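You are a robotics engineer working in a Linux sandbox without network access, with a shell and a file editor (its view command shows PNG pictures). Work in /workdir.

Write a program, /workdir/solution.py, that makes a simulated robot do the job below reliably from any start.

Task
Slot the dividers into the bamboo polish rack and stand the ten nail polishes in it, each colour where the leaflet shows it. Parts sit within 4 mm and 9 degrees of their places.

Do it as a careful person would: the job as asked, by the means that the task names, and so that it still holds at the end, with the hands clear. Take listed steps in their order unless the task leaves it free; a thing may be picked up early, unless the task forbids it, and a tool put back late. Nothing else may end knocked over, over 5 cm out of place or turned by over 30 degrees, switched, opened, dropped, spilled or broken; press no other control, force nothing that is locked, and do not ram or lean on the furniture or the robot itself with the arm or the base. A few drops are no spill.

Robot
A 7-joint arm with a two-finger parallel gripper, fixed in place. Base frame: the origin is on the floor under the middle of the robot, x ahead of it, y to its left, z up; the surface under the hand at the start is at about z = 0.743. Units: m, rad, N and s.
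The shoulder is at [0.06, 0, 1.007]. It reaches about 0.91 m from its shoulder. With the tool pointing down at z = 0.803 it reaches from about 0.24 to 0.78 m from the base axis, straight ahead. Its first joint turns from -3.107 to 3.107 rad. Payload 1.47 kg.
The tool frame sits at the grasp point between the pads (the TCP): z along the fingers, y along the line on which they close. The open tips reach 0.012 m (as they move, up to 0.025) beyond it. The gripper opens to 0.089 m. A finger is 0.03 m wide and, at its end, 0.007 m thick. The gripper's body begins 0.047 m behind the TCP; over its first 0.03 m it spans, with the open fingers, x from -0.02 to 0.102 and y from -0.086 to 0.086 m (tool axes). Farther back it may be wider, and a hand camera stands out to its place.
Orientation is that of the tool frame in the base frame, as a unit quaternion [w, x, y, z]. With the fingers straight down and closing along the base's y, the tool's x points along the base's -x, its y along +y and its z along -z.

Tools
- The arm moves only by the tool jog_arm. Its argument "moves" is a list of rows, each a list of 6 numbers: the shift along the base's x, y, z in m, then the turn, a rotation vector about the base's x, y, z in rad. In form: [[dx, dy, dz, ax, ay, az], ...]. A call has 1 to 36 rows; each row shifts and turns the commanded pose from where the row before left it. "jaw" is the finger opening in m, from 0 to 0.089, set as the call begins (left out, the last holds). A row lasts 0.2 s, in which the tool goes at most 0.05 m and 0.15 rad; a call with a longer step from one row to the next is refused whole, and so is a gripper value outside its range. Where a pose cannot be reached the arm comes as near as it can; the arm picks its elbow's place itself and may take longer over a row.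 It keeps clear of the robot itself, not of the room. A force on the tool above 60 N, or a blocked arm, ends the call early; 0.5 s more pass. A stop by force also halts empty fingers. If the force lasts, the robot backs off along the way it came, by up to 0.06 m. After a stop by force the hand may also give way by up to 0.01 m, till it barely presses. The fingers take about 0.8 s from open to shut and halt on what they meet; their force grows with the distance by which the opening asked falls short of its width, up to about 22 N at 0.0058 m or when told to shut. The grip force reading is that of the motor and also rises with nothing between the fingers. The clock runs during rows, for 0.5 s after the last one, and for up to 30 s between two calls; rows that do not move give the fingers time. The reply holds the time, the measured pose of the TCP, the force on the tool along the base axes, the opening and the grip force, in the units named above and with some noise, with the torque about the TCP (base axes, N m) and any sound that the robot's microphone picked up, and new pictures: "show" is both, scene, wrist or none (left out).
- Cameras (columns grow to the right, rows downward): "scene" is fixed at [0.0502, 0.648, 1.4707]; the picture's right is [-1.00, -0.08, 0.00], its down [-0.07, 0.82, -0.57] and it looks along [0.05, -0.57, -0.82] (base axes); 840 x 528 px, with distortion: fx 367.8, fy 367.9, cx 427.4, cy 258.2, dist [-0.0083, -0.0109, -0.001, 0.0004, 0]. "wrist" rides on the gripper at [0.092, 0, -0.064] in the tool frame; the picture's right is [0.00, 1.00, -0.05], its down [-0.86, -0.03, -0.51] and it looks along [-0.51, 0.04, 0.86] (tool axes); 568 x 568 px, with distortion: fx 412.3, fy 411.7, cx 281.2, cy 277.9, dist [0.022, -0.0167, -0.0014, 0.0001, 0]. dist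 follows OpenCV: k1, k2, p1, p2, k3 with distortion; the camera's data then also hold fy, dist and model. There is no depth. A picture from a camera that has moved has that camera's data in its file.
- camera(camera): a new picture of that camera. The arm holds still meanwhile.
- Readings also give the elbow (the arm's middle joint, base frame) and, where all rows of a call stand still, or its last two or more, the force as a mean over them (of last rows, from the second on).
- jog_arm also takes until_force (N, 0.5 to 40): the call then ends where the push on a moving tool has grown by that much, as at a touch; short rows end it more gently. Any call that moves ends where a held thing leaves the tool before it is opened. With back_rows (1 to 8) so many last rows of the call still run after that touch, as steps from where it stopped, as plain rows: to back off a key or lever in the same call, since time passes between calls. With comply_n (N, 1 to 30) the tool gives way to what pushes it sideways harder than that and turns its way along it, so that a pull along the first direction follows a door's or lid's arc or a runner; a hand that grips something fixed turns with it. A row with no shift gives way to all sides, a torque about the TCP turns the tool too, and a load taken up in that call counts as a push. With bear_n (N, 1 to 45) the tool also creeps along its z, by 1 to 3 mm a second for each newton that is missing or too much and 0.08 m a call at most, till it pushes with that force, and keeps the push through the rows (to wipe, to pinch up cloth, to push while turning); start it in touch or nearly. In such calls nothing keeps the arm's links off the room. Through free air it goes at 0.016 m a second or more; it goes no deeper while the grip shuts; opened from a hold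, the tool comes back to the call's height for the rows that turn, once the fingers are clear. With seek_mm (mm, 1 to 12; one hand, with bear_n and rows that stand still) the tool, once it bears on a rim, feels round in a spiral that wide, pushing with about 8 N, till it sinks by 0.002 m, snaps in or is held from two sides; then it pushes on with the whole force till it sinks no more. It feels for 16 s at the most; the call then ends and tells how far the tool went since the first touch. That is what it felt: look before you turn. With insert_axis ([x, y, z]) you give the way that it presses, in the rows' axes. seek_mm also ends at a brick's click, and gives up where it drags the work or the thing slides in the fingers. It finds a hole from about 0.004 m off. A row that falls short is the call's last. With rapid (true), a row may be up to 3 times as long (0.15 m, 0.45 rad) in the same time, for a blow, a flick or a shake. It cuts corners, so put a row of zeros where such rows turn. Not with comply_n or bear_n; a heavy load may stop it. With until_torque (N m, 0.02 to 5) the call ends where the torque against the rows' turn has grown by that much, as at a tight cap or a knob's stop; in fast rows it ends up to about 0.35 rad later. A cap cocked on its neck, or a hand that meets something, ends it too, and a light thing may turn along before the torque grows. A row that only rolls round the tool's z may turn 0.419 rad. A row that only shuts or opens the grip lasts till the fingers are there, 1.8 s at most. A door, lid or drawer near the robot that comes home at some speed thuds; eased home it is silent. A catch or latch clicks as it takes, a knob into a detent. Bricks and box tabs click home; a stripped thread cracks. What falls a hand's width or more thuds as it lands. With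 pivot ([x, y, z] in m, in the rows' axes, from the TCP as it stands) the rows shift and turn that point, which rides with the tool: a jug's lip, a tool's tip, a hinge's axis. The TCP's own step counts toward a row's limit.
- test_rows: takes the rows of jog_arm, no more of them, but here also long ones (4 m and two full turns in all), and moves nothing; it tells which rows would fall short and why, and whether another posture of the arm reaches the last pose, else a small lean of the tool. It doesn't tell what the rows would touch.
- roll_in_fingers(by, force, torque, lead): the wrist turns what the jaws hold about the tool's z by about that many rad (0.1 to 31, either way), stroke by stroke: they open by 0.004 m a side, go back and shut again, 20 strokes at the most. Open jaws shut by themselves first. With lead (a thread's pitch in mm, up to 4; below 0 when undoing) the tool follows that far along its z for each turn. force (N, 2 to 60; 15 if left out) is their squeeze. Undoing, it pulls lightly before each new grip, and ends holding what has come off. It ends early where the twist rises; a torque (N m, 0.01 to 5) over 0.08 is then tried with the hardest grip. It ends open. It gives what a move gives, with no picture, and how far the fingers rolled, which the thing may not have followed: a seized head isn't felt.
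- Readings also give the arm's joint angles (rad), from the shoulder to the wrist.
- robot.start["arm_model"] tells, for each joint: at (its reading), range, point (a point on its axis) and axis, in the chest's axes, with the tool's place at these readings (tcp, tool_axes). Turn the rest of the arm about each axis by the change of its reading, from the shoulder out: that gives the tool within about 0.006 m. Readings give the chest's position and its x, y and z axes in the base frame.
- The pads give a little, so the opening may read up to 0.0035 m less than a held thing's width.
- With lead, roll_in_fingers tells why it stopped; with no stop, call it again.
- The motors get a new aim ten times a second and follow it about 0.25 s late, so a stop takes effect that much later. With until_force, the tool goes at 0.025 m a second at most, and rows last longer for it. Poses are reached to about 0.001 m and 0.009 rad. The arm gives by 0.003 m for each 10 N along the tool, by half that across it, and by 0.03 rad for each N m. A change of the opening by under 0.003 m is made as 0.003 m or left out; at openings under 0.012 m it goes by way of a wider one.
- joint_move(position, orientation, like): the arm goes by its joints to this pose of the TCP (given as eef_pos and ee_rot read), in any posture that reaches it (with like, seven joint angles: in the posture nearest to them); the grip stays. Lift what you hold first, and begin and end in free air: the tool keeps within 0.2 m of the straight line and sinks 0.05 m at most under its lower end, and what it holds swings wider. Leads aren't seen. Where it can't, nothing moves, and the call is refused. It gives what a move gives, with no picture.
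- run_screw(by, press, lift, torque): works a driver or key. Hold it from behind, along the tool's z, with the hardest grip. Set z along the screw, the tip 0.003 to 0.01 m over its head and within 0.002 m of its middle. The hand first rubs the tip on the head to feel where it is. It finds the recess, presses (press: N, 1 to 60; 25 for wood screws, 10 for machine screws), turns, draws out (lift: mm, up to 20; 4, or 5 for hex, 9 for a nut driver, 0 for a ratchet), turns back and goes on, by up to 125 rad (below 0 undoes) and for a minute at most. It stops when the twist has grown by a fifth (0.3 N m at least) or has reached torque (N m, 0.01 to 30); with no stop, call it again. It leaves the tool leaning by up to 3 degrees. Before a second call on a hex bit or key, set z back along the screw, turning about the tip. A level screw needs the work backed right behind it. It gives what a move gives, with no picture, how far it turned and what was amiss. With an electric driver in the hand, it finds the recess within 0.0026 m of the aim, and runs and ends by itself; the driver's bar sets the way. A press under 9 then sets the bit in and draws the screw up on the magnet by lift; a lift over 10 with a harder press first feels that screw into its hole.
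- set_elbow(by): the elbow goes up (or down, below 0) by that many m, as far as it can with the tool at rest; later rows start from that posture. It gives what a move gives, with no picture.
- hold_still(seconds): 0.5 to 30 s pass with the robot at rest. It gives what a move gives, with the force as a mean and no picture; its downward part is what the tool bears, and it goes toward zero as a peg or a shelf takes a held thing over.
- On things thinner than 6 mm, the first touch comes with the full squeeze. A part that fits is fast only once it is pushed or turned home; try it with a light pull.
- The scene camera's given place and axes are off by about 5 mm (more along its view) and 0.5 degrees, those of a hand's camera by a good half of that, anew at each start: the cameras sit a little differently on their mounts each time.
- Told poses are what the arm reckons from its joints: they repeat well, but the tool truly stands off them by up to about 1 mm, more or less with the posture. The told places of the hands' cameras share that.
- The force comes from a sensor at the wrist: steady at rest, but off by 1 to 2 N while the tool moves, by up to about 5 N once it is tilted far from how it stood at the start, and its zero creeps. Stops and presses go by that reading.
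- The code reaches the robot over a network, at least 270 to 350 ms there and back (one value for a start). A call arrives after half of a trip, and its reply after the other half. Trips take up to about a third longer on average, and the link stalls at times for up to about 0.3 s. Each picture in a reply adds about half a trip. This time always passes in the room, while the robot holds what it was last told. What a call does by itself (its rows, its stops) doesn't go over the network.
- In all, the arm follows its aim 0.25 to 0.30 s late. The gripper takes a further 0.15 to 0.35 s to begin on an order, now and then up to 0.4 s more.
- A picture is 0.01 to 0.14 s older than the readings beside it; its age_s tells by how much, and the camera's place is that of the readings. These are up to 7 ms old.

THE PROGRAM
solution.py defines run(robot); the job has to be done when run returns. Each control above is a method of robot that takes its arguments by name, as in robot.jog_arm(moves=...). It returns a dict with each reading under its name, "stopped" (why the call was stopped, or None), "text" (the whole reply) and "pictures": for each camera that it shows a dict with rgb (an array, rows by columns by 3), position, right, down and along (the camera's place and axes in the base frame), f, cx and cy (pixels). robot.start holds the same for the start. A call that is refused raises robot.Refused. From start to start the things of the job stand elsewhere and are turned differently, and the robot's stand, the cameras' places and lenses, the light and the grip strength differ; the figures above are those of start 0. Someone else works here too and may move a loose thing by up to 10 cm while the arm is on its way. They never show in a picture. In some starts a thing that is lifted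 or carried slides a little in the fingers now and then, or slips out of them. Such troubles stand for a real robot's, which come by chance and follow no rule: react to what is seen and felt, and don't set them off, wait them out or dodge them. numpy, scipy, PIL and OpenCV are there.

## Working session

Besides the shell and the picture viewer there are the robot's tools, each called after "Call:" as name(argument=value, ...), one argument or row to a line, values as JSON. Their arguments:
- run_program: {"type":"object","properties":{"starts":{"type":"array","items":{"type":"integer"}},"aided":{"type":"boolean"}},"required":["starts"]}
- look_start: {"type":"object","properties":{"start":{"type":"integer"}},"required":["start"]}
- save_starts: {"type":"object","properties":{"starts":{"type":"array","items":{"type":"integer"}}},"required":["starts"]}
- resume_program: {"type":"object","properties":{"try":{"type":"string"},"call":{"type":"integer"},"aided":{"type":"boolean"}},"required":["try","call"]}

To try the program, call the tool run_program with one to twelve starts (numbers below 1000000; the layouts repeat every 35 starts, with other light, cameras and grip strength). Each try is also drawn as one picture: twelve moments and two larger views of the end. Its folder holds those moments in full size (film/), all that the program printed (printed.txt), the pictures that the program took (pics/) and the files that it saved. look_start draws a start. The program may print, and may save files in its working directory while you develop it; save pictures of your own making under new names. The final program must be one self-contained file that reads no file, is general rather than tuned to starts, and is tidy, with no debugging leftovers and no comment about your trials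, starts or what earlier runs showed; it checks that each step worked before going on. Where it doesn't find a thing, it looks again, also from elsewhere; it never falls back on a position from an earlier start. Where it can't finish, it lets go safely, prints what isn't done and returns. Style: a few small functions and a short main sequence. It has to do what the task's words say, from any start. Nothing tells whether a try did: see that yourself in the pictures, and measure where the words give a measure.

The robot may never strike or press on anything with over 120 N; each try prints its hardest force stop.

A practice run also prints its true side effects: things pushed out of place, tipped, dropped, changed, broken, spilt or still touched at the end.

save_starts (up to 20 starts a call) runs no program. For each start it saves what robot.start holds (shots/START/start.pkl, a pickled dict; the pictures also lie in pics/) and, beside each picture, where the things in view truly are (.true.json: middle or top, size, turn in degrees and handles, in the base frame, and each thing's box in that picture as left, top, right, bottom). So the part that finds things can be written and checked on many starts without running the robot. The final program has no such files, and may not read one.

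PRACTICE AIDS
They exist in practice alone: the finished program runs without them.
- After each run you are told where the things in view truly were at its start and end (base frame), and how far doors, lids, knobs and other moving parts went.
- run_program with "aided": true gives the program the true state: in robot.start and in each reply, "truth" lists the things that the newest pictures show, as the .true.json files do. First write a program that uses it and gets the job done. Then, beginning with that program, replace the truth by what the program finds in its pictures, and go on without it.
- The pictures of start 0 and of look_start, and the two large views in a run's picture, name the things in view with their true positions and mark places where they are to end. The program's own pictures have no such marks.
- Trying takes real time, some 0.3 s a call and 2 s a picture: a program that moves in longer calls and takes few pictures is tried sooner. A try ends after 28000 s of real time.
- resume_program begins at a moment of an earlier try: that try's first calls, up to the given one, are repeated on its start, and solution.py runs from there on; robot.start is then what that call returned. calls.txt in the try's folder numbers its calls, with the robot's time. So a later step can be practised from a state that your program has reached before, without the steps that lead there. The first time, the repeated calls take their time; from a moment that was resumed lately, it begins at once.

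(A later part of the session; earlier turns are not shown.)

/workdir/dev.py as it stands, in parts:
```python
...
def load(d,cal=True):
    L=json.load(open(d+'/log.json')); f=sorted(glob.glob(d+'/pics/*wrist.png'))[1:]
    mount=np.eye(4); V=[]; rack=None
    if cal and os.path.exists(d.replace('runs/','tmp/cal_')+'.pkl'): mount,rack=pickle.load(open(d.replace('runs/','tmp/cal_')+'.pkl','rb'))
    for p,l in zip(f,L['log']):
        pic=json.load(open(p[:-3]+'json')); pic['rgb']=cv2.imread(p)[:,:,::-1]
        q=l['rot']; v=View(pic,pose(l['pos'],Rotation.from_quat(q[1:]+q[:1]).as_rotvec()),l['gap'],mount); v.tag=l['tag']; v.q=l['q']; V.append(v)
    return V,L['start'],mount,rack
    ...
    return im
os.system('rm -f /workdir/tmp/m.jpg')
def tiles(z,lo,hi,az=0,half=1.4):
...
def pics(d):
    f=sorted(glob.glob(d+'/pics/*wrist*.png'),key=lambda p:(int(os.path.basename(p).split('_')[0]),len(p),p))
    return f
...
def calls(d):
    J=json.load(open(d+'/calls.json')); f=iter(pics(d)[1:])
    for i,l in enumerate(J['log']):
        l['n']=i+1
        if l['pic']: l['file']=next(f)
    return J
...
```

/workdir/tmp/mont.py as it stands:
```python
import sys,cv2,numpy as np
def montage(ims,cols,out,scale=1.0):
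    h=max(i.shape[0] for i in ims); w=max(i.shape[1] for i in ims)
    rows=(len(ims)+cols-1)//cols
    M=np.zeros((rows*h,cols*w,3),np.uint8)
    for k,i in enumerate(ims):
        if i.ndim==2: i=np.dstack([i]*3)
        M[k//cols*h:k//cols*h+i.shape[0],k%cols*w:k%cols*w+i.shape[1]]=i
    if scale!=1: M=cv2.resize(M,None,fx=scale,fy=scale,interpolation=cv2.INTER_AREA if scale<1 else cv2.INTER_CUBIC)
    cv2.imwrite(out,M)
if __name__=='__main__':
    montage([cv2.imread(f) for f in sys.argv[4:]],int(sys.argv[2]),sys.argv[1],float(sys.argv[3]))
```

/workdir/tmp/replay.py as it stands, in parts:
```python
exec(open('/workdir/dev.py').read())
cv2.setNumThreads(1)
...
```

Call:
run_program(
  starts=[300,301,302,303,304,305,306,307,308,309,310,311],
  aided=false,
)

```text
start 300: the program ran to its end; ended at 750 s after 416 calls; force stops 0; side effects: none; picture: runs/018_start300/film.png
truly, at the start (base frame, m): bamboo polish rack middle [0.733, -0.009, 0.759], turned -7.0 degrees; long divider middle [0.749, -0.24, 0.764], turned 103.0 degrees; short divider middle [0.674, 0.274, 0.764], turned 98.0 degrees; short divider middle [0.727, 0.281, 0.764], turned 98.0 degrees; short divider middle [0.69, 0.157, 0.764], turned 98.0 degrees; short divider middle [0.743, 0.164, 0.764], turned 98.0 degrees; purple nail polish middle [0.524, 0.187, 0.798], turned -124.0 degrees; yellow nail polish middle [0.596, -0.233, 0.798], turned -67.0 degrees; black nail polish middle [0.56, 0.118, 0.798], turned -139.0 degrees; orange nail polish middle [0.591, 0.25, 0.798], turned 152.0 degrees; teal nail polish middle [0.693, -0.314, 0.798], turned -167.0 degrees; green nail polish middle [0.528, 0.292, 0.798], turned 62.0 degrees; blue nail polish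 middle [0.55, -0.181, 0.798], turned -167.0 degrees; red nail polish middle [0.675, -0.242, 0.798], turned -73.0 degrees; pink nail polish middle [0.544, -0.365, 0.782], turned 162.0 degrees; white nail polish middle [0.61, 0.143, 0.798], turned 84.0 degrees
truly, at the end (base frame, m): bamboo polish rack middle [0.733, -0.01, 0.759], turned -6.0 degrees; long divider middle [0.732, -0.009, 0.771], turned 174.0 degrees; short divider middle [0.713, -0.007, 0.771], turned 83.0 degrees; short divider middle [0.791, -0.016, 0.771], turned 84.0 degrees; short divider middle [0.675, -0.003, 0.771], turned 84.0 degrees; short divider middle [0.752, -0.012, 0.771], turned 84.0 degrees; purple nail polish middle [0.658, 0.02, 0.793], turned 174.0 degrees; yellow nail polish middle [0.697, 0.015, 0.793], turned -6.0 degrees; black nail polish middle [0.735, 0.011, 0.793], turned 173.0 degrees; orange nail polish middle [0.774, 0.006, 0.793], turned 84.0 degrees; teal nail polish middle [0.813, 0.002, 0.793], turned 174.0 degrees; green nail polish middle [0.654, -0.02, 0.793], turned -6.0 degrees; blue nail polish middle [0.692, -0.024, 0.793], turned -96.0 degrees; red nail polish middle [0.731, -0.028, 0.793], turned -96.0 degrees; pink nail polish middle [0.77, -0.033, 0.793], turned 174.0 degrees; white nail polish middle [0.809, -0.037, 0.793], turned -7.0 degrees
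The dividers and the polishes sit in the rack as the leaflet shows.

start 301: the program ran to its end; ended at 713 s after 414 calls; force stops 0; side effects: none; picture: runs/018_start301/film.png
truly, at the start (base frame, m): bamboo polish rack middle [0.497, 0.428, 0.764], turned 27.0 degrees; long divider middle [0.692, 0.272, 0.768], turned 124.0 degrees; short divider middle [0.309, 0.665, 0.768], turned 126.0 degrees; short divider middle [0.348, 0.693, 0.768], turned 126.0 degrees; short divider middle [0.371, 0.578, 0.768], turned 126.0 degrees; short divider middle [0.411, 0.606, 0.768], turned 126.0 degrees; purple nail polish middle [0.723, 0.156, 0.8], turned -117.0 degrees; yellow nail polish middle [0.306, 0.533, 0.8], turned -82.0 degrees; black nail polish middle [0.543, 0.069, 0.785], turned -73.0 degrees; orange nail polish middle [0.687, 0.063, 0.785], turned 100.0 degrees; teal nail polish middle [0.24, 0.49, 0.8], turned -118.0 degrees; green nail polish middle [0.186, 0.612, 0.8], turned 69.0 degrees; blue nail polish middle [0.529, 0.234, 0.8], turned 26.0 degrees; red nail polish middle [0.277, 0.607, 0.8], turned -30.0 degrees; pink nail polish middle [0.644, 0.011, 0.785], turned -44.0 degrees; white nail polish middle [0.214, 0.535, 0.8], turned 60.0 degrees
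truly, at the end (base frame, m): bamboo polish rack middle [0.497, 0.429, 0.763], turned 27.0 degrees; long divider middle [0.497, 0.429, 0.774], turned -153.0 degrees; short divider middle [0.544, 0.454, 0.774], turned -63.0 degrees; short divider middle [0.449, 0.405, 0.774], turned 117.0 degrees; short divider middle [0.481, 0.421, 0.774], turned 117.0 degrees; short divider middle [0.513, 0.438, 0.774], turned 117.0 degrees; purple nail polish middle [0.424, 0.413, 0.795], turned -63.0 degrees; yellow nail polish middle [0.456, 0.428, 0.795], turned -63.0 degrees; black nail polish middle [0.489, 0.446, 0.795], turned -59.0 degrees; orange nail polish middle [0.52, 0.462, 0.795], turned 117.0 degrees; teal nail polish middle [0.553, 0.477, 0.795], turned -152.0 degrees; green nail polish middle [0.441, 0.382, 0.795], turned 29.0 degrees; blue nail polish middle [0.472, 0.397, 0.795], turned 117.0 degrees; red nail polish middle [0.505, 0.414, 0.795], turned -63.0 degrees; pink nail polish middle [0.537, 0.429, 0.795], turned -64.0 degrees; white nail polish middle [0.569, 0.446, 0.795], turned 117.0 degrees
The dividers and the polishes sit in the rack as the leaflet shows.

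start 302: the program ran to its end; ended at 698 s after 410 calls; force stops 0; side effects: none; picture: runs/018_start302/film.png
truly, at the start (base frame, m): bamboo polish rack middle [0.484, 0.311, 0.749], turned -153.0 degrees; long divider middle [0.732, 0.219, 0.754], turned 120.0 degrees; short divider middle [0.311, 0.58, 0.754], turned 129.0 degrees; short divider middle [0.351, 0.613, 0.754], turned 129.0 degrees; short divider middle [0.382, 0.494, 0.754], turned 129.0 degrees; short divider middle [0.422, 0.526, 0.754], turned 129.0 degrees; yellow nail polish middle [0.661, 0.16, 0.787], turned -38.0 degrees; blue nail polish middle [0.667, 0.248, 0.787], turned -129.0 degrees; teal nail polish middle [0.792, 0.185, 0.787], turned 178.0 degrees; orange nail polish middle [0.256, 0.571, 0.787], turned -50.0 degrees; green nail polish middle [0.263, 0.442, 0.787], turned -34.0 degrees; red nail polish middle [0.187, 0.492, 0.787], turned 142.0 degrees; pink nail polish middle [0.687, -0.026, 0.772], turned 37.0 degrees; black nail polish middle [0.57, 0.036, 0.772], turned 178.0 degrees; purple nail polish middle [0.491, 0.503, 0.772], turned 138.0 degrees; white nail polish middle [0.325, 0.389, 0.787], turned 95.0 degrees
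truly, at the end (base frame, m): bamboo polish rack middle [0.487, 0.312, 0.749], turned -153.0 degrees; long divider middle [0.487, 0.311, 0.76], turned -153.0 degrees; short divider middle [0.47, 0.303, 0.76], turned 117.0 degrees; short divider middle [0.437, 0.286, 0.76], turned 117.0 degrees; short divider middle [0.504, 0.32, 0.76], turned 117.0 degrees; short divider middle [0.537, 0.337, 0.76], turned 117.0 degrees; yellow nail polish middle [0.561, 0.329, 0.782], turned -64.0 degrees; blue nail polish middle [0.529, 0.312, 0.782], turned -153.0 degrees; teal nail polish middle [0.496, 0.295, 0.782], turned -153.0 degrees; orange nail polish middle [0.462, 0.278, 0.782], turned -63.0 degrees; green nail polish middle [0.43, 0.262, 0.782], turned -64.0 degrees; red nail polish middle [0.545, 0.362, 0.782], turned 118.0 degrees; pink nail polish middle [0.512, 0.345, 0.782], turned 117.0 degrees; black nail polish middle [0.477, 0.327, 0.782], turned -153.0 degrees; purple nail polish middle [0.446, 0.311, 0.782], turned 28.0 degrees; white nail polish middle [0.413, 0.295, 0.782], turned 117.0 degrees
The dividers and the polishes sit in the rack as the leaflet shows.

start 303: the program ran to its end; ended at 721 s after 410 calls; force stops 0; side effects: none; picture: runs/018_start303/film.png
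truly, at the start (base frame, m): bamboo polish rack middle [0.466, 0.325, 0.766], turned -70.0 degrees; long divider middle [0.696, 0.214, 0.771], turned 145.0 degrees; short divider middle [0.31, 0.582, 0.771], turned 126.0 degrees; short divider middle [0.351, 0.611, 0.771], turned 126.0 degrees; short divider middle [0.374, 0.493, 0.771], turned 126.0 degrees; short divider middle [0.415, 0.522, 0.771], turned 126.0 degrees; purple nail polish middle [0.635, 0.056, 0.803], turned -163.0 degrees; teal nail polish middle [0.238, 0.477, 0.803], turned -91.0 degrees; red nail polish middle [0.621, 0.148, 0.803], turned 53.0 degrees; pink nail polish middle [0.617, -0.023, 0.788], turned 174.0 degrees; yellow nail polish middle [0.533, 0.127, 0.803], turned 121.0 degrees; orange nail polish middle [0.271, 0.384, 0.803], turned -74.0 degrees; black nail polish middle [0.576, 0.1, 0.803], turned -52.0 degrees; blue nail polish middle [0.286, 0.538, 0.803], turned 80.0 degrees; green nail polish middle [0.205, 0.522, 0.803], turned -139.0 degrees; white nail polish middle [0.332, 0.472, 0.803], turned -126.0 degrees
truly, at the end (base frame, m): bamboo polish rack middle [0.467, 0.325, 0.766], turned -70.0 degrees; long divider middle [0.467, 0.325, 0.777], turned -70.0 degrees; short divider middle [0.486, 0.274, 0.777], turned -160.0 degrees; short divider middle [0.461, 0.342, 0.777], turned -160.0 degrees; short divider middle [0.474, 0.308, 0.777], turned 21.0 degrees; short divider middle [0.448, 0.377, 0.777], turned 20.0 degrees; purple nail polish middle [0.459, 0.4, 0.798], turned -69.0 degrees; teal nail polish middle [0.472, 0.366, 0.798], turned -70.0 degrees; red nail polish middle [0.484, 0.331, 0.798], turned 110.0 degrees; pink nail polish middle [0.497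, 0.297, 0.798], turned -159.0 degrees; yellow nail polish middle [0.51, 0.263, 0.798], turned -160.0 degrees; orange nail polish middle [0.425, 0.387, 0.798], turned -69.0 degrees; black nail polish middle [0.437, 0.354, 0.798], turned 18.0 degrees; blue nail polish middle [0.451, 0.319, 0.798], turned 20.0 degrees; green nail polish middle [0.463, 0.285, 0.798], turned -70.0 degrees; white nail polish middle [0.476, 0.251, 0.798], turned -161.0 degrees
The dividers and the polishes sit in the rack as the leaflet shows.

start 304: the program ran to its end; ended at 712 s after 410 calls; force stops 0; side effects: none; picture: runs/018_start304/film.png
truly, at the start (base frame, m): bamboo polish rack middle [0.578, 0.219, 0.765], turned 54.0 degrees; long divider middle [0.813, 0.158, 0.77], turned 151.0 degrees; short divider middle [0.432, 0.513, 0.77], turned 134.0 degrees; short divider middle [0.467, 0.547, 0.77], turned 134.0 degrees; short divider middle [0.506, 0.437, 0.77], turned 134.0 degrees; short divider middle [0.541, 0.471, 0.77], turned 134.0 degrees; pink nail polish middle [0.766, -0.106, 0.786], turned 143.0 degrees; black nail polish middle [0.757, 0.087, 0.801], turned 155.0 degrees; orange nail polish middle [0.306, 0.441, 0.801], turned 78.0 degrees; purple nail polish middle [0.464, 0.397, 0.801], turned -92.0 degrees; teal nail polish middle [0.37, 0.471, 0.801], turned -53.0 degrees; red nail polish middle [0.369, 0.377, 0.801], turned 32.0 degrees; blue nail polish middle [0.69, -0.029, 0.786], turned -161.0 degrees; yellow nail polish middle [0.714, 0.048, 0.801], turned -31.0 degrees; green nail polish middle [0.812, 0.213, 0.801], turned 19.0 degrees; white nail polish middle [0.44, 0.318, 0.801], turned -79.0 degrees
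truly, at the end (base frame, m): bamboo polish rack middle [0.578, 0.22, 0.765], turned 53.0 degrees; long divider middle [0.578, 0.221, 0.776], turned -127.0 degrees; short divider middle [0.589, 0.235, 0.776], turned 143.0 degrees; short divider middle [0.61, 0.263, 0.776], turned 143.0 degrees; short divider middle [0.567, 0.207, 0.776], turned -37.0 degrees; short divider middle [0.546, 0.178, 0.776], turned -36.0 degrees; pink nail polish middle [0.522, 0.175, 0.796], turned 143.0 degrees; black nail polish middle [0.543, 0.203, 0.796], turned 151.0 degrees; orange nail polish middle [0.564, 0.232, 0.796], turned 53.0 degrees; purple nail polish middle [0.585, 0.26, 0.796], turned -127.0 degrees; teal nail polish middle [0.606, 0.289, 0.796], turned -37.0 degrees; red nail polish middle [0.551, 0.153, 0.796], turned -37.0 degrees; blue nail polish middle [0.572, 0.182, 0.796], turned -127.0 degrees; yellow nail polish middle [0.592, 0.21, 0.796], turned -37.0 degrees; green nail polish middle [0.612, 0.238, 0.796], turned 52.0 degrees; white nail polish middle [0.633, 0.266, 0.796], turned -127.0 degrees
The dividers and the polishes sit in the rack as the leaflet shows.

start 305: the program ran to its end; ended at 905 s after 512 calls; force stops 0; side effects: none; picture: runs/018_start305/film.png
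truly, at the start (base frame, m): bamboo polish rack middle [0.474, 0.309, 0.764], turned 74.0 degrees; long divider middle [0.694, 0.248, 0.769], turned 153.0 degrees; short divider middle [0.311, 0.582, 0.769], turned -55.0 degrees; short divider middle [0.354, 0.612, 0.769], turned 125.0 degrees; short divider middle [0.378, 0.488, 0.769], turned 125.0 degrees; short divider middle [0.421, 0.518, 0.769], turned 125.0 degrees; yellow nail polish middle [0.324, 0.397, 0.803], turned 157.0 degrees; blue nail polish middle [0.78, -0.002, 0.763], turned 53.0 degrees; teal nail polish middle [0.689, 0.088, 0.803], turned 91.0 degrees; orange nail polish middle [0.513, 0.072, 0.787], turned 162.0 degrees; green nail polish middle [0.274, 0.359, 0.803], turned 130.0 degrees; red nail polish middle [0.258, 0.543, 0.803], turned 154.0 degrees; pink nail polish middle [0.56, 0.133, 0.803], turned -7.0 degrees; black nail polish middle [0.255, 0.467, 0.803], turned 79.0 degrees; purple nail polish middle [0.613, 0.125, 0.803], turned -103.0 degrees; white nail polish middle [0.164, 0.521, 0.803], turned -59.0 degrees
truly, at the end (base frame, m): bamboo polish rack middle [0.474, 0.31, 0.764], turned 74.0 degrees; long divider middle [0.474, 0.31, 0.776], turned -106.0 degrees; short divider middle [0.457, 0.255, 0.776], turned 164.0 degrees; short divider middle [0.49, 0.365, 0.776], turned -16.0 degrees; short divider middle [0.479, 0.329, 0.776], turned -16.0 degrees; short divider middle [0.468, 0.291, 0.776], turned -16.0 degrees; yellow nail polish middle [0.434, 0.242, 0.798], turned 164.0 degrees; blue nail polish middle [0.444, 0.279, 0.798], turned 74.0 degrees; teal nail polish middle [0.455, 0.316, 0.798], turned 164.0 degrees; orange nail polish middle [0.466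, 0.353, 0.798], turned 163.0 degrees; green nail polish middle [0.477, 0.389, 0.798], turned 164.0 degrees; red nail polish middle [0.471, 0.23, 0.798], turned 74.0 degrees; pink nail polish middle [0.481, 0.267, 0.798], turned -16.0 degrees; black nail polish middle [0.493, 0.305, 0.798], turned 70.0 degrees; purple nail polish middle [0.502, 0.341, 0.798], turned -18.0 degrees; white nail polish middle [0.513, 0.379, 0.798], turned -105.0 degrees
The dividers and the polishes sit in the rack as the leaflet shows.

start 306: the program ran to its end; ended at 751 s after 421 calls; force stops 0; side effects: none; picture: runs/018_start306/film.png
truly, at the start (base frame, m): bamboo polish rack middle [0.545, 0.315, 0.754], turned 19.0 degrees; long divider middle [0.78, 0.194, 0.759], turned 118.0 degrees; short divider middle [0.384, 0.594, 0.759], turned 134.0 degrees; short divider middle [0.422, 0.631, 0.759], turned 134.0 degrees; short divider middle [0.464, 0.51, 0.759], turned 134.0 degrees; short divider middle [0.502, 0.547, 0.759], turned 134.0 degrees; pink nail polish middle [0.634, -0.034, 0.777], turned -175.0 degrees; black nail polish middle [0.648, 0.102, 0.793], turned 111.0 degrees; teal nail polish middle [0.38, 0.474, 0.793], turned -24.0 degrees; red nail polish middle [0.28, 0.518, 0.793], turned 66.0 degrees; orange nail polish middle [0.604, 0.033, 0.777], turned -99.0 degrees; yellow nail polish middle [0.317, 0.437, 0.793], turned 51.0 degrees; purple nail polish middle [0.38, 0.372, 0.793], turned -27.0 degrees; blue nail polish middle [0.592, 0.091, 0.777], turned 126.0 degrees; green nail polish middle [0.395, 0.537, 0.793], turned 153.0 degrees; white nail polish middle [0.638, 0.195, 0.793], turned 140.0 degrees
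truly, at the end (base frame, m): bamboo polish rack middle [0.546, 0.315, 0.754], turned 19.0 degrees; long divider middle [0.546, 0.316, 0.766], turned 19.0 degrees; short divider middle [0.601, 0.334, 0.766], turned -71.0 degrees; short divider middle [0.564, 0.322, 0.766], turned -71.0 degrees; short divider middle [0.491, 0.297, 0.766], turned -71.0 degrees; short divider middle [0.527, 0.309, 0.766], turned -71.0 degrees; pink nail polish middle [0.467, 0.31, 0.788], turned -165.0 degrees; black nail polish middle [0.503, 0.322, 0.788], turned 110.0 degrees; teal nail polish middle [0.539, 0.334, 0.788], turned -71.0 degrees; red nail polish middle [0.576, 0.345, 0.788], turned 20.0 degrees; orange nail polish middle [0.613, 0.36, 0.788], turned -71.0 degrees; yellow nail polish middle [0.48, 0.273, 0.788], turned 109.0 degrees; purple nail polish middle [0.515, 0.285, 0.788], turned -71.0 degrees; blue nail polish middle [0.552, 0.298, 0.788], turned -161.0 degrees; green nail polish middle [0.589, 0.31, 0.788], turned 108.0 degrees; white nail polish middle [0.626, 0.322, 0.788], turned -161.0 degrees
The dividers and the polishes sit in the rack as the leaflet shows.

start 307: the program ran to its end; ended at 919 s after 536 calls; force stops 0; side effects: none; picture: runs/018_start307/film.png
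truly, at the start (base frame, m): bamboo polish rack middle [0.567, 0.309, 0.753], turned -47.0 degrees; long divider middle [0.811, 0.195, 0.758], turned 132.0 degrees; short divider middle [0.426, 0.581, 0.758], turned 126.0 degrees; short divider middle [0.467, 0.612, 0.758], turned 126.0 degrees; short divider middle [0.493, 0.49, 0.758], turned 126.0 degrees; short divider middle [0.535, 0.52, 0.758], turned 126.0 degrees; pink nail polish middle [0.674, -0.068, 0.751], turned 41.0 degrees; black nail polish middle [0.789, 0.131, 0.791], turned 105.0 degrees; teal nail polish middle [0.457, 0.434, 0.791], turned -5.0 degrees; red nail polish middle [0.384, 0.568, 0.791], turned -46.0 degrees; orange nail polish middle [0.66, 0.037, 0.775], turned 152.0 degrees; yellow nail polish middle [0.304, 0.491, 0.791], turned 113.0 degrees; purple nail polish middle [0.648, 0.134, 0.791], turned -178.0 degrees; blue nail polish middle [0.393, 0.501, 0.791], turned -93.0 degrees; green nail polish middle [0.704, 0.157, 0.791], turned 36.0 degrees; white nail polish middle [0.247, 0.414, 0.751], turned 94.0 degrees
truly, at the end (base frame, m): bamboo polish rack middle [0.568, 0.31, 0.753], turned -48.0 degrees; long divider middle [0.569, 0.311, 0.764], turned 132.0 degrees; short divider middle [0.607, 0.269, 0.764], turned 42.0 degrees; short divider middle [0.53, 0.353, 0.764], turned -138.0 degrees; short divider middle [0.556, 0.325, 0.764], turned 43.0 degrees; short divider middle [0.581, 0.297, 0.764], turned 42.0 degrees; pink nail polish middle [0.531, 0.379, 0.786], turned 42.0 degrees; black nail polish middle [0.556, 0.352, 0.786], turned 41.0 degrees; teal nail polish middle [0.584, 0.323, 0.786], turned -49.0 degrees; red nail polish middle [0.608, 0.296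, 0.786], turned -136.0 degrees; orange nail polish middle [0.633, 0.268, 0.786], turned 132.0 degrees; yellow nail polish middle [0.504, 0.354, 0.786], turned 133.0 degrees; purple nail polish middle [0.53, 0.326, 0.786], turned -138.0 degrees; blue nail polish middle [0.556, 0.299, 0.786], turned -137.0 degrees; green nail polish middle [0.58, 0.27, 0.786], turned 42.0 degrees; white nail polish middle [0.605, 0.242, 0.786], turned -137.0 degrees
The dividers and the polishes sit in the rack as the leaflet shows.

start 308: the program ran to its end; ended at 894 s after 510 calls; force stops 0; side effects: none; picture: runs/018_start308/film.png
truly, at the start (base frame, m): bamboo polish rack middle [0.511, -0.164, 0.753], turned -91.0 degrees; long divider middle [0.545, -0.393, 0.758], turned 89.0 degrees; short divider middle [0.554, 0.139, 0.758], turned 91.0 degrees; short divider middle [0.603, 0.139, 0.758], turned 90.0 degrees; short divider middle [0.555, 0.033, 0.758], turned 90.0 degrees; short divider middle [0.603, 0.033, 0.758], turned 90.0 degrees; pink nail polish middle [0.307, -0.514, 0.774], turned -171.0 degrees; black nail polish middle [0.447, 0.142, 0.789], turned -25.0 degrees; orange nail polish middle [0.41, -0.548, 0.774], turned 91.0 degrees; purple nail polish middle [0.459, 0.048, 0.789], turned 179.0 degrees; teal nail polish middle [0.496, -0.489, 0.789], turned 104.0 degrees; red nail polish middle [0.58, -0.43, 0.789], turned -72.0 degrees; blue nail polish middle [0.354, -0.361, 0.774], turned -24.0 degrees; yellow nail polish middle [0.44, -0.002, 0.789], turned 63.0 degrees; green nail polish middle [0.424, 0.102, 0.789], turned 116.0 degrees; white nail polish middle [0.49, 0.108, 0.789], turned 104.0 degrees
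truly, at the end (base frame, m): bamboo polish rack middle [0.511, -0.164, 0.753], turned -90.0 degrees; long divider middle [0.512, -0.164, 0.764], turned 90.0 degrees; short divider middle [0.512, -0.182, 0.764], turned -1.0 degrees; short divider middle [0.512, -0.111, 0.764], turned 179.0 degrees; short divider middle [0.512, -0.146, 0.764], turned 0.0 degrees; short divider middle [0.511, -0.217, 0.764], turned 0.0 degrees; pink nail polish middle [0.529, -0.092, 0.784], turned 180.0 degrees; black nail polish middle [0.529, -0.128, 0.784], turned -90.0 degrees; orange nail polish middle [0.528, -0.164, 0.784], turned 90.0 degrees; purple nail polish middle [0.529, -0.199, 0.784], turned 90.0 degrees; teal nail polish middle [0.529, -0.234, 0.784], turned 90.0 degrees; red nail polish middle [0.494, -0.093, 0.784], turned -92.0 degrees; blue nail polish middle [0.495, -0.129, 0.784], turned 0.0 degrees; yellow nail polish middle [0.494, -0.164, 0.784], turned 91.0 degrees; green nail polish middle [0.494, -0.198, 0.784], turned -1.0 degrees; white nail polish middle [0.493, -0.234, 0.784], turned 90.0 degrees
The dividers and the polishes sit in the rack as the leaflet shows.

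start 309: the program ran to its end; ended at 733 s after 417 calls; force stops 0; side effects: none; picture: runs/018_start309/film.png
truly, at the start (base frame, m): bamboo polish rack middle [0.552, -0.175, 0.75], turned 93.0 degrees; long divider middle [0.588, -0.439, 0.755], turned 97.0 degrees; short divider middle [0.588, 0.141, 0.755], turned 103.0 degrees; short divider middle [0.637, 0.152, 0.755], turned 103.0 degrees; short divider middle [0.613, 0.033, 0.755], turned 103.0 degrees; short divider middle [0.662, 0.044, 0.755], turned 103.0 degrees; teal nail polish middle [0.564, -0.533, 0.787], turned -33.0 degrees; red nail polish middle [0.483, -0.36, 0.787], turned 44.0 degrees; black nail polish middle [0.46, 0.031, 0.787], turned 11.0 degrees; pink nail polish middle [0.365, -0.555, 0.772], turned -93.0 degrees; yellow nail polish middle [0.529, -0.46, 0.787], turned 25.0 degrees; blue nail polish middle [0.561, 0.019, 0.787], turned 151.0 degrees; green nail polish middle [0.499, -0.019, 0.787], turned -50.0 degrees; purple nail polish middle [0.531, 0.109, 0.787], turned -30.0 degrees; orange nail polish middle [0.461, -0.506, 0.787], turned 144.0 degrees; white nail polish middle [0.464, 0.119, 0.787], turned 113.0 degrees
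truly, at the end (base frame, m): bamboo polish rack middle [0.552, -0.176, 0.75], turned 93.0 degrees; long divider middle [0.552, -0.176, 0.761], turned 93.0 degrees; short divider middle [0.55, -0.158, 0.761], turned -177.0 degrees; short divider middle [0.552, -0.195, 0.761], turned -177.0 degrees; short divider middle [0.549, -0.121, 0.761], turned -177.0 degrees; short divider middle [0.555, -0.231, 0.761], turned -176.0 degrees; teal nail polish middle [0.539, -0.251, 0.782], turned -86.0 degrees; red nail polish middle [0.536, -0.214, 0.782], turned 93.0 degrees; black nail polish middle [0.533, -0.179, 0.782], turned -86.0 degrees; pink nail polish middle [0.531, -0.141, 0.782], turned -87.0 degrees; yellow nail polish middle [0.529, -0.103, 0.782], turned 3.0 degrees; blue nail polish middle [0.574, -0.249, 0.782], turned 93.0 degrees; green nail polish middle [0.573, -0.212, 0.782], turned -175.0 degrees; purple nail polish middle [0.57, -0.175, 0.782], turned 3.0 degrees; orange nail polish middle [0.568, -0.138, 0.782], turned -177.0 degrees; white nail polish middle [0.566, -0.101, 0.782], turned 93.0 degrees
The dividers and the polishes sit in the rack as the leaflet shows.

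start 310: the program ran to its end; ended at 714 s after 410 calls; force stops 0; side effects: none; picture: runs/018_start310/film.png
truly, at the start (base frame, m): bamboo polish rack middle [0.504, 0.295, 0.749], turned 38.0 degrees; long divider middle [0.693, 0.165, 0.754], turned 135.0 degrees; short divider middle [0.33, 0.536, 0.754], turned 116.0 degrees; short divider middle [0.378, 0.56, 0.754], turned 116.0 degrees; short divider middle [0.382, 0.432, 0.754], turned 116.0 degrees; short divider middle [0.429, 0.456, 0.754], turned 116.0 degrees; purple nail polish middle [0.586, 0.151, 0.788], turned -128.0 degrees; teal nail polish middle [0.253, 0.363, 0.788], turned 146.0 degrees; red nail polish middle [0.507, 0.124, 0.788], turned -19.0 degrees; pink nail polish middle [0.613, -0.061, 0.772], turned 91.0 degrees; yellow nail polish middle [0.201, 0.464, 0.788], turned -18.0 degrees; orange nail polish middle [0.676, -0.017, 0.788], turned -98.0 degrees; black nail polish middle [0.252, 0.445, 0.788], turned 30.0 degrees; blue nail polish middle [0.552, 0.058, 0.788], turned -133.0 degrees; green nail polish middle [0.291, 0.486, 0.788], turned -158.0 degrees; white nail polish middle [0.356, 0.4, 0.788], turned 55.0 degrees
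truly, at the end (base frame, m): bamboo polish rack middle [0.506, 0.298, 0.749], turned 39.0 degrees; long divider middle [0.506, 0.298, 0.761], turned -141.0 degrees; short divider middle [0.461, 0.261, 0.761], turned 129.0 degrees; short divider middle [0.491, 0.287, 0.761], turned -51.0 degrees; short divider middle [0.552, 0.334, 0.761], turned -51.0 degrees; short divider middle [0.521, 0.31, 0.761], turned -51.0 degrees; purple nail polish middle [0.434, 0.265, 0.783], turned -141.0 degrees; teal nail polish middle [0.465, 0.291, 0.783], turned 129.0 degrees; red nail polish middle [0.493, 0.313, 0.783], turned 38.0 degrees; pink nail polish middle [0.524, 0.337, 0.783], turned 128.0 degrees; yellow nail polish middle [0.554, 0.36, 0.783], turned -52.0 degrees; orange nail polish middle [0.458, 0.234, 0.783], turned -142.0 degrees; black nail polish middle [0.489, 0.259, 0.783], turned 39.0 degrees; blue nail polish middle [0.518, 0.284, 0.783], turned -141.0 degrees; green nail polish middle [0.549, 0.306, 0.783], turned -142.0 degrees; white nail polish middle [0.578, 0.331, 0.783], turned -51.0 degrees
The dividers and the polishes sit in the rack as the leaflet shows.

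start 311: the program ran to its end; ended at 941 s after 519 calls; force stops 0; side effects: none; picture: runs/018_start311/film.png
truly, at the start (base frame, m): bamboo polish rack middle [0.529, 0.195, 0.759], turned -55.0 degrees; long divider middle [0.763, 0.111, 0.764], turned 144.0 degrees; short divider middle [0.361, 0.449, 0.764], turned 134.0 degrees; short divider middle [0.396, 0.483, 0.764], turned 134.0 degrees; short divider middle [0.435, 0.372, 0.764], turned 134.0 degrees; short divider middle [0.47, 0.405, 0.764], turned 134.0 degrees; yellow nail polish middle [0.33, 0.372, 0.795], turned 78.0 degrees; blue nail polish middle [0.814, 0.024, 0.795], turned 134.0 degrees; teal nail polish middle [0.439, 0.192, 0.757], turned 157.0 degrees; orange nail polish middle [0.68, 0.062, 0.795], turned 7.0 degrees; green nail polish middle [0.565, -0.057, 0.757], turned -116.0 degrees; red nail polish middle [0.252, 0.359, 0.795], turned 127.0 degrees; pink nail polish middle [0.691, -0.119, 0.78], turned -73.0 degrees; black nail polish middle [0.618, -0.086, 0.757], turned -35.0 degrees; purple nail polish middle [0.289, 0.315, 0.795], turned 139.0 degrees; white nail polish middle [0.599, 0.376, 0.757], turned 180.0 degrees
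truly, at the end (base frame, m): bamboo polish rack middle [0.529, 0.195, 0.759], turned -55.0 degrees; long divider middle [0.529, 0.195, 0.77], turned 125.0 degrees; short divider middle [0.56, 0.152, 0.77], turned 36.0 degrees; short divider middle [0.519, 0.21, 0.77], turned -145.0 degrees; short divider middle [0.54, 0.181, 0.77], turned 35.0 degrees; short divider middle [0.498, 0.239, 0.77], turned 35.0 degrees; yellow nail polish middle [0.503, 0.264, 0.79], turned 34.0 degrees; blue nail polish middle [0.522, 0.235, 0.79], turned -144.0 degrees; teal nail polish middle [0.543, 0.206, 0.79], turned 35.0 degrees; orange nail polish middle [0.564, 0.177, 0.79], turned 35.0 degrees; green nail polish middle [0.585, 0.148, 0.79], turned 36.0 degrees; red nail polish middle [0.474, 0.244, 0.79], turned 125.0 degrees; pink nail polish middle [0.494, 0.214, 0.79], turned -54.0 degrees; black nail polish middle [0.515, 0.184, 0.79], turned 125.0 degrees; purple nail polish middle [0.536, 0.156, 0.79], turned 126.0 degrees; white nail polish middle [0.556, 0.127, 0.79], turned 125.0 degrees
The dividers and the polishes sit in the rack as the leaflet shows.
```

```bash
cd /workdir; ls runs/018_start304 runs/018_start304/film; ls runs/018_start304/pics | tail -8; tail -25 runs/018_start304/calls.txt | cut -c1-220; cat $(ls runs/018_start304/pics/*.json | tail -1)
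```

```text
runs/018_start304:
calls.txt
film
film.png
pics
printed.txt
solution.py

runs/018_start304/film:
00_0s.png
01_25s.png
02_59s.png
03_98s.png
04_142s.png
05_181s.png
06_226s.png
07_283s.png
08_352s.png
09_487s.png
10_602s.png
11_712s.png
446_wrist.json
446_wrist.png
449_wrist.json
449_wrist.png
452_wrist.json
452_wrist.png
456_wrist.json
456_wrist.png
386 668.5 s jog_arm
387 670.2 s joint_move
388 671.3 s jog_arm
389 671.6 s camera
390 674.7 s jog_arm
391 675.0 s camera
392 677.2 s jog_arm
393 681.3 s jog_arm
394 682.8 s jog_arm
395 684.4 s jog_arm
396 686.1 s jog_arm
397 688.1 s jog_arm
398 692.6 s joint_move
399 693.7 s jog_arm
400 694.0 s camera
401 696.9 s joint_move
402 697.9 s jog_arm
403 698.2 s camera
404 701.2 s joint_move
405 702.3 s jog_arm
406 702.6 s camera
407 705.6 s joint_move
408 706.6 s jog_arm
409 707.0 s camera
410 712.0 s jog_arm
{"position": [0.4572, 0.2975, 1.0117], "right": [0.6219, 0.783, -0.0107], "down": [0.6895, -0.5411, 0.4813], "along": [0.3711, -0.3067, -0.8764], "f": 383.8, "cx": 287.9, "cy": 276.3, "fy": 383.3, "dist": [0.0221, 0.0049, -0.0006, 0.0013, 0], "model": "radial", "age_s": 0.045}
```

View /workdir/runs/018_start304/film.png

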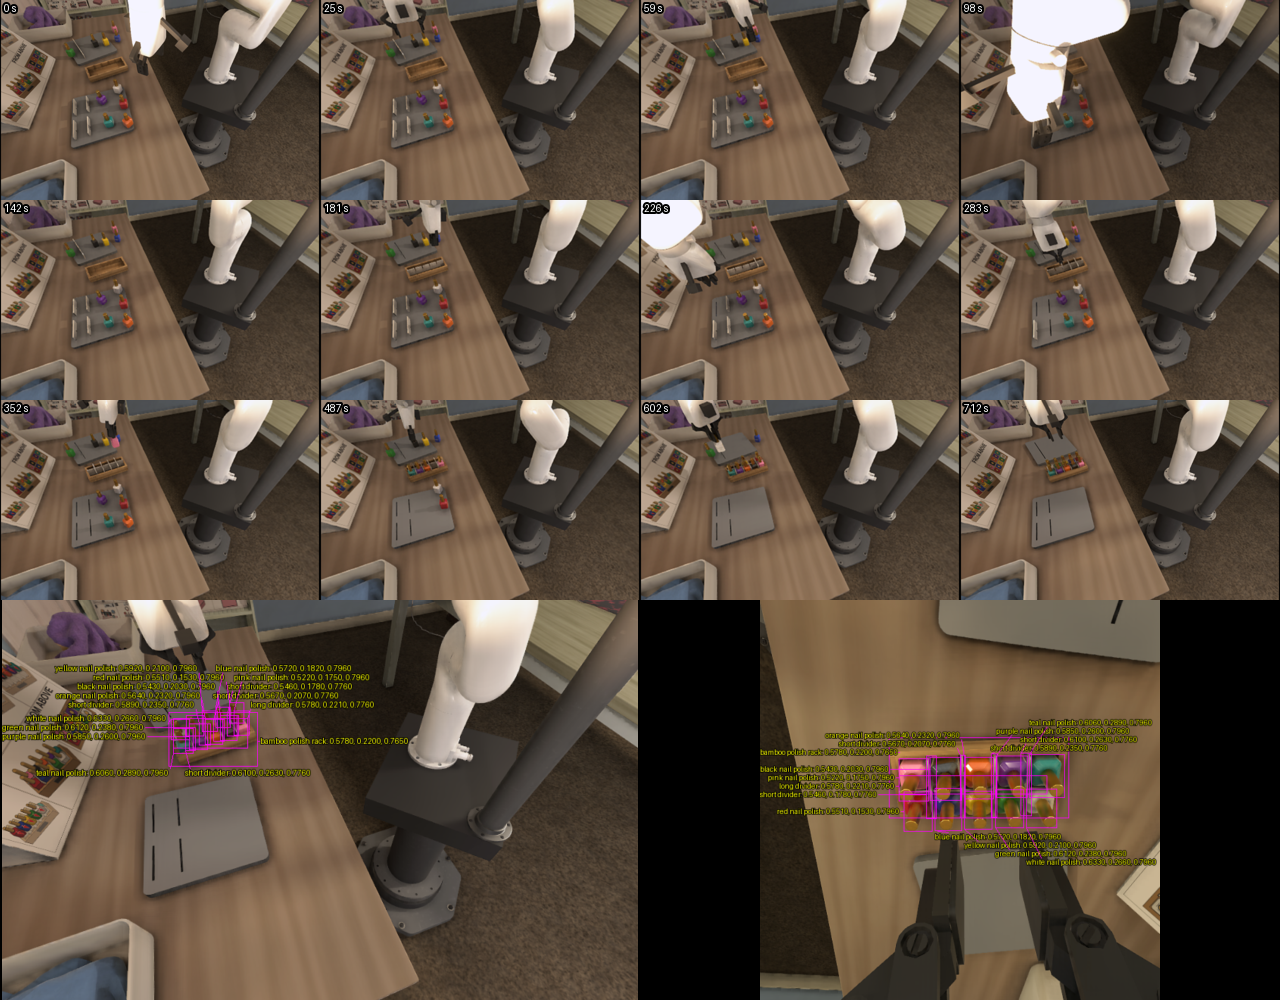

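```bash
cd /workdir && cat > tmp/u1.py <<'E'
exec(open('/workdir/dev.py').read())
d='runs/018_start304'
P=pics(d); print(len(P),[os.path.basename(p)[:3] for p in P])
ims=[]
for p in P[-44:-24]:
    im=cv2.imread(p); cv2.putText(im,os.path.basename(p)[:3],(5,25),0,.8,(0,255,255),2); ims.append(im)
montage(ims,4,'/workdir/tmp/m.jpg',.55)
E
python3 tmp/u1.py
```

```text
92 ['000', '003', '007', '010', '014', '018', '022', '025', '029', '033', '037', '040', '044', '048', '051', '055', '059', '062', '066', '069', '073', '076', '080', '084', '087', '091', '094', '098', '103', '105', '115', '117', '128', '130', '140', '142', '153', '155', '164', '166', '176', '178', '187', '190', '200', '202', '211', '213', '223', '225', '234', '236', '246', '248', '256', '259', '268', '270', '279', '281', '291', '293', '301', '304', '313', '315', '324', '326', '336', '338', '346', '348', '358', '360', '368', '370', '380', '382', '391', '393', '402', '404', '413', '415', '424', '426', '435', '437', '446', '449', '452', '456']
```

View /workdir/tmp/m.jpg

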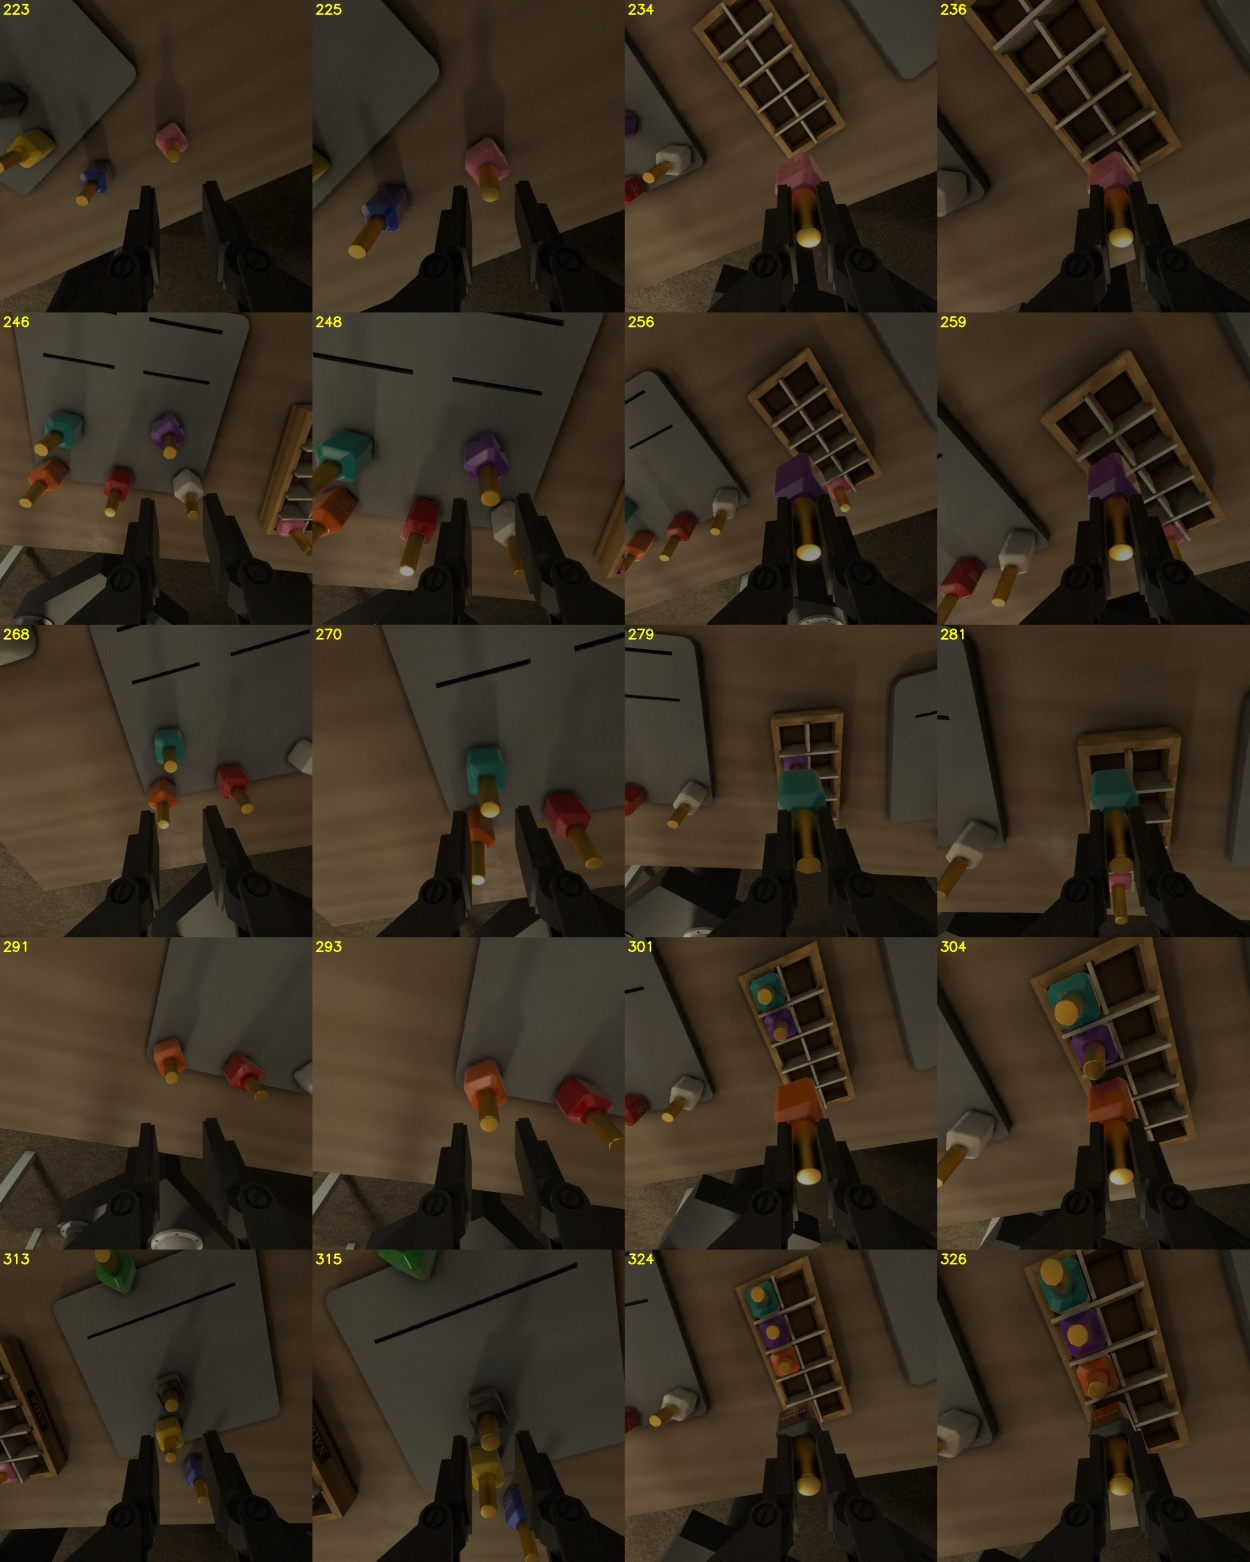

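```bash
cd /workdir && cat chk.py; sed -n '/^365 INSERT/,/^386 INSERT/p' runs/017_start249/trace.txt; python3 - <<'E'
import json
J=json.load(open('/workdir/runs/017_start249/calls.json'))
for i,l in enumerate(J['log'][365:386]):
    if l['pic']: print(i+366,[t for t in l['truth'] if 'polish' in t['name']][:3]); break
E
```

```text
exec(open('/workdir/dev.py').read())
for d in sorted(glob.glob('/workdir/runs/%s_*'%sys.argv[1])):
    J=calls(d); T=[l['truth'] for l in J['log'] if l.get('truth') and sum('polish' in t['name'] and 'tray' not in t['name'] or 'divider' in t['name'] for t in l['truth'])==16]
    out=d[-12:]
    if T:
        T=[t for t in T[-1] if 'tray' not in t['name']]; r=T[0]; s=r['size'][2]/.034
        s=float(re.search(r'scale (\S+)',open(d+'/trace.txt').read())[1]); R=true_pose(r,s); P=[apply(np.linalg.inv(R),t['centre']) for t in T[1:16]]; P[1:5]=sorted(P[1:5],key=lambda p:p[0])
        e=[np.linalg.norm(p-apply(q.pose,q.shape.middle))*1000 for p,q in zip(P,SEATS)]
        out+=' max %.1f mm %.0f deg'%(max(e),max(abs(wrapped(t['yaw']-r['yaw'],90)) for t in T[1:16]))
    tr=open(d+'/trace.txt').read().split('\n'); last=''
    print(out)
    for l in tr:
        if 'INSERT' in l or 'ASIDE' in l: last=' '.join(l.split()[:4]); nf=0
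        if l.startswith('  feel'):
            nf+=1
            if nf==3: print('    retry in',last)
        if 'TROUBLE' in l or 'REFUSED' in l or l.startswith('   !'): print('   ',last,'|',l[:110])
365 INSERT goal 6 [ 0.68 -0.12] cost 0.31 w 14 lean 0>0 up 1 1
  rel BOTTL 0.81 [-0.11 -0.33]
  ag pick BOTTL 0.81
  rel BOTTL 0.82 [0.11 0.06]
  ag pick BOTTL 0.78
  feel 0.8 [-0.9, 0.4, 0.1]
  hand [ 0.59  0.64 -0.11] [-0.    0.06 -0.72]
  rel RACK 0.88 [-0.51 -0.51]
  hand [ 0.95  0.22 -0.82] [-0.    0.11 -0.64]
  rel RACK 0.85 [0.17 0.31]
  feel 3.4 [-1.0, 0.1, 0.3]
386 INSERT goal 7 [0.36 0.46] cost 0.01 w 14 lean 0>0 up 1 1
369 [{'name': 'bamboo polish rack', 'centre': [0.56, 0.237, 0.761], 'size': [0.191, 0.086, 0.033], 'yaw': -170.0, 'tilt': 0, 'foot_top_z': [0.744, 0.777]}, {'name': 'black nail polish', 'centre': [0.68, -0.004, 0.796], 'size': [0.03, 0.03, 0.075], 'yaw': -173.0, 'tilt': 0, 'foot_top_z': [0.759, 0.834]}, {'name': 'pink nail polish', 'centre': [0.677, -0.119, 0.782], 'size': [0.03, 0.03, 0.075], 'yaw': -50.0, 'tilt': 0, 'foot_top_z': [0.744, 0.819]}]
```

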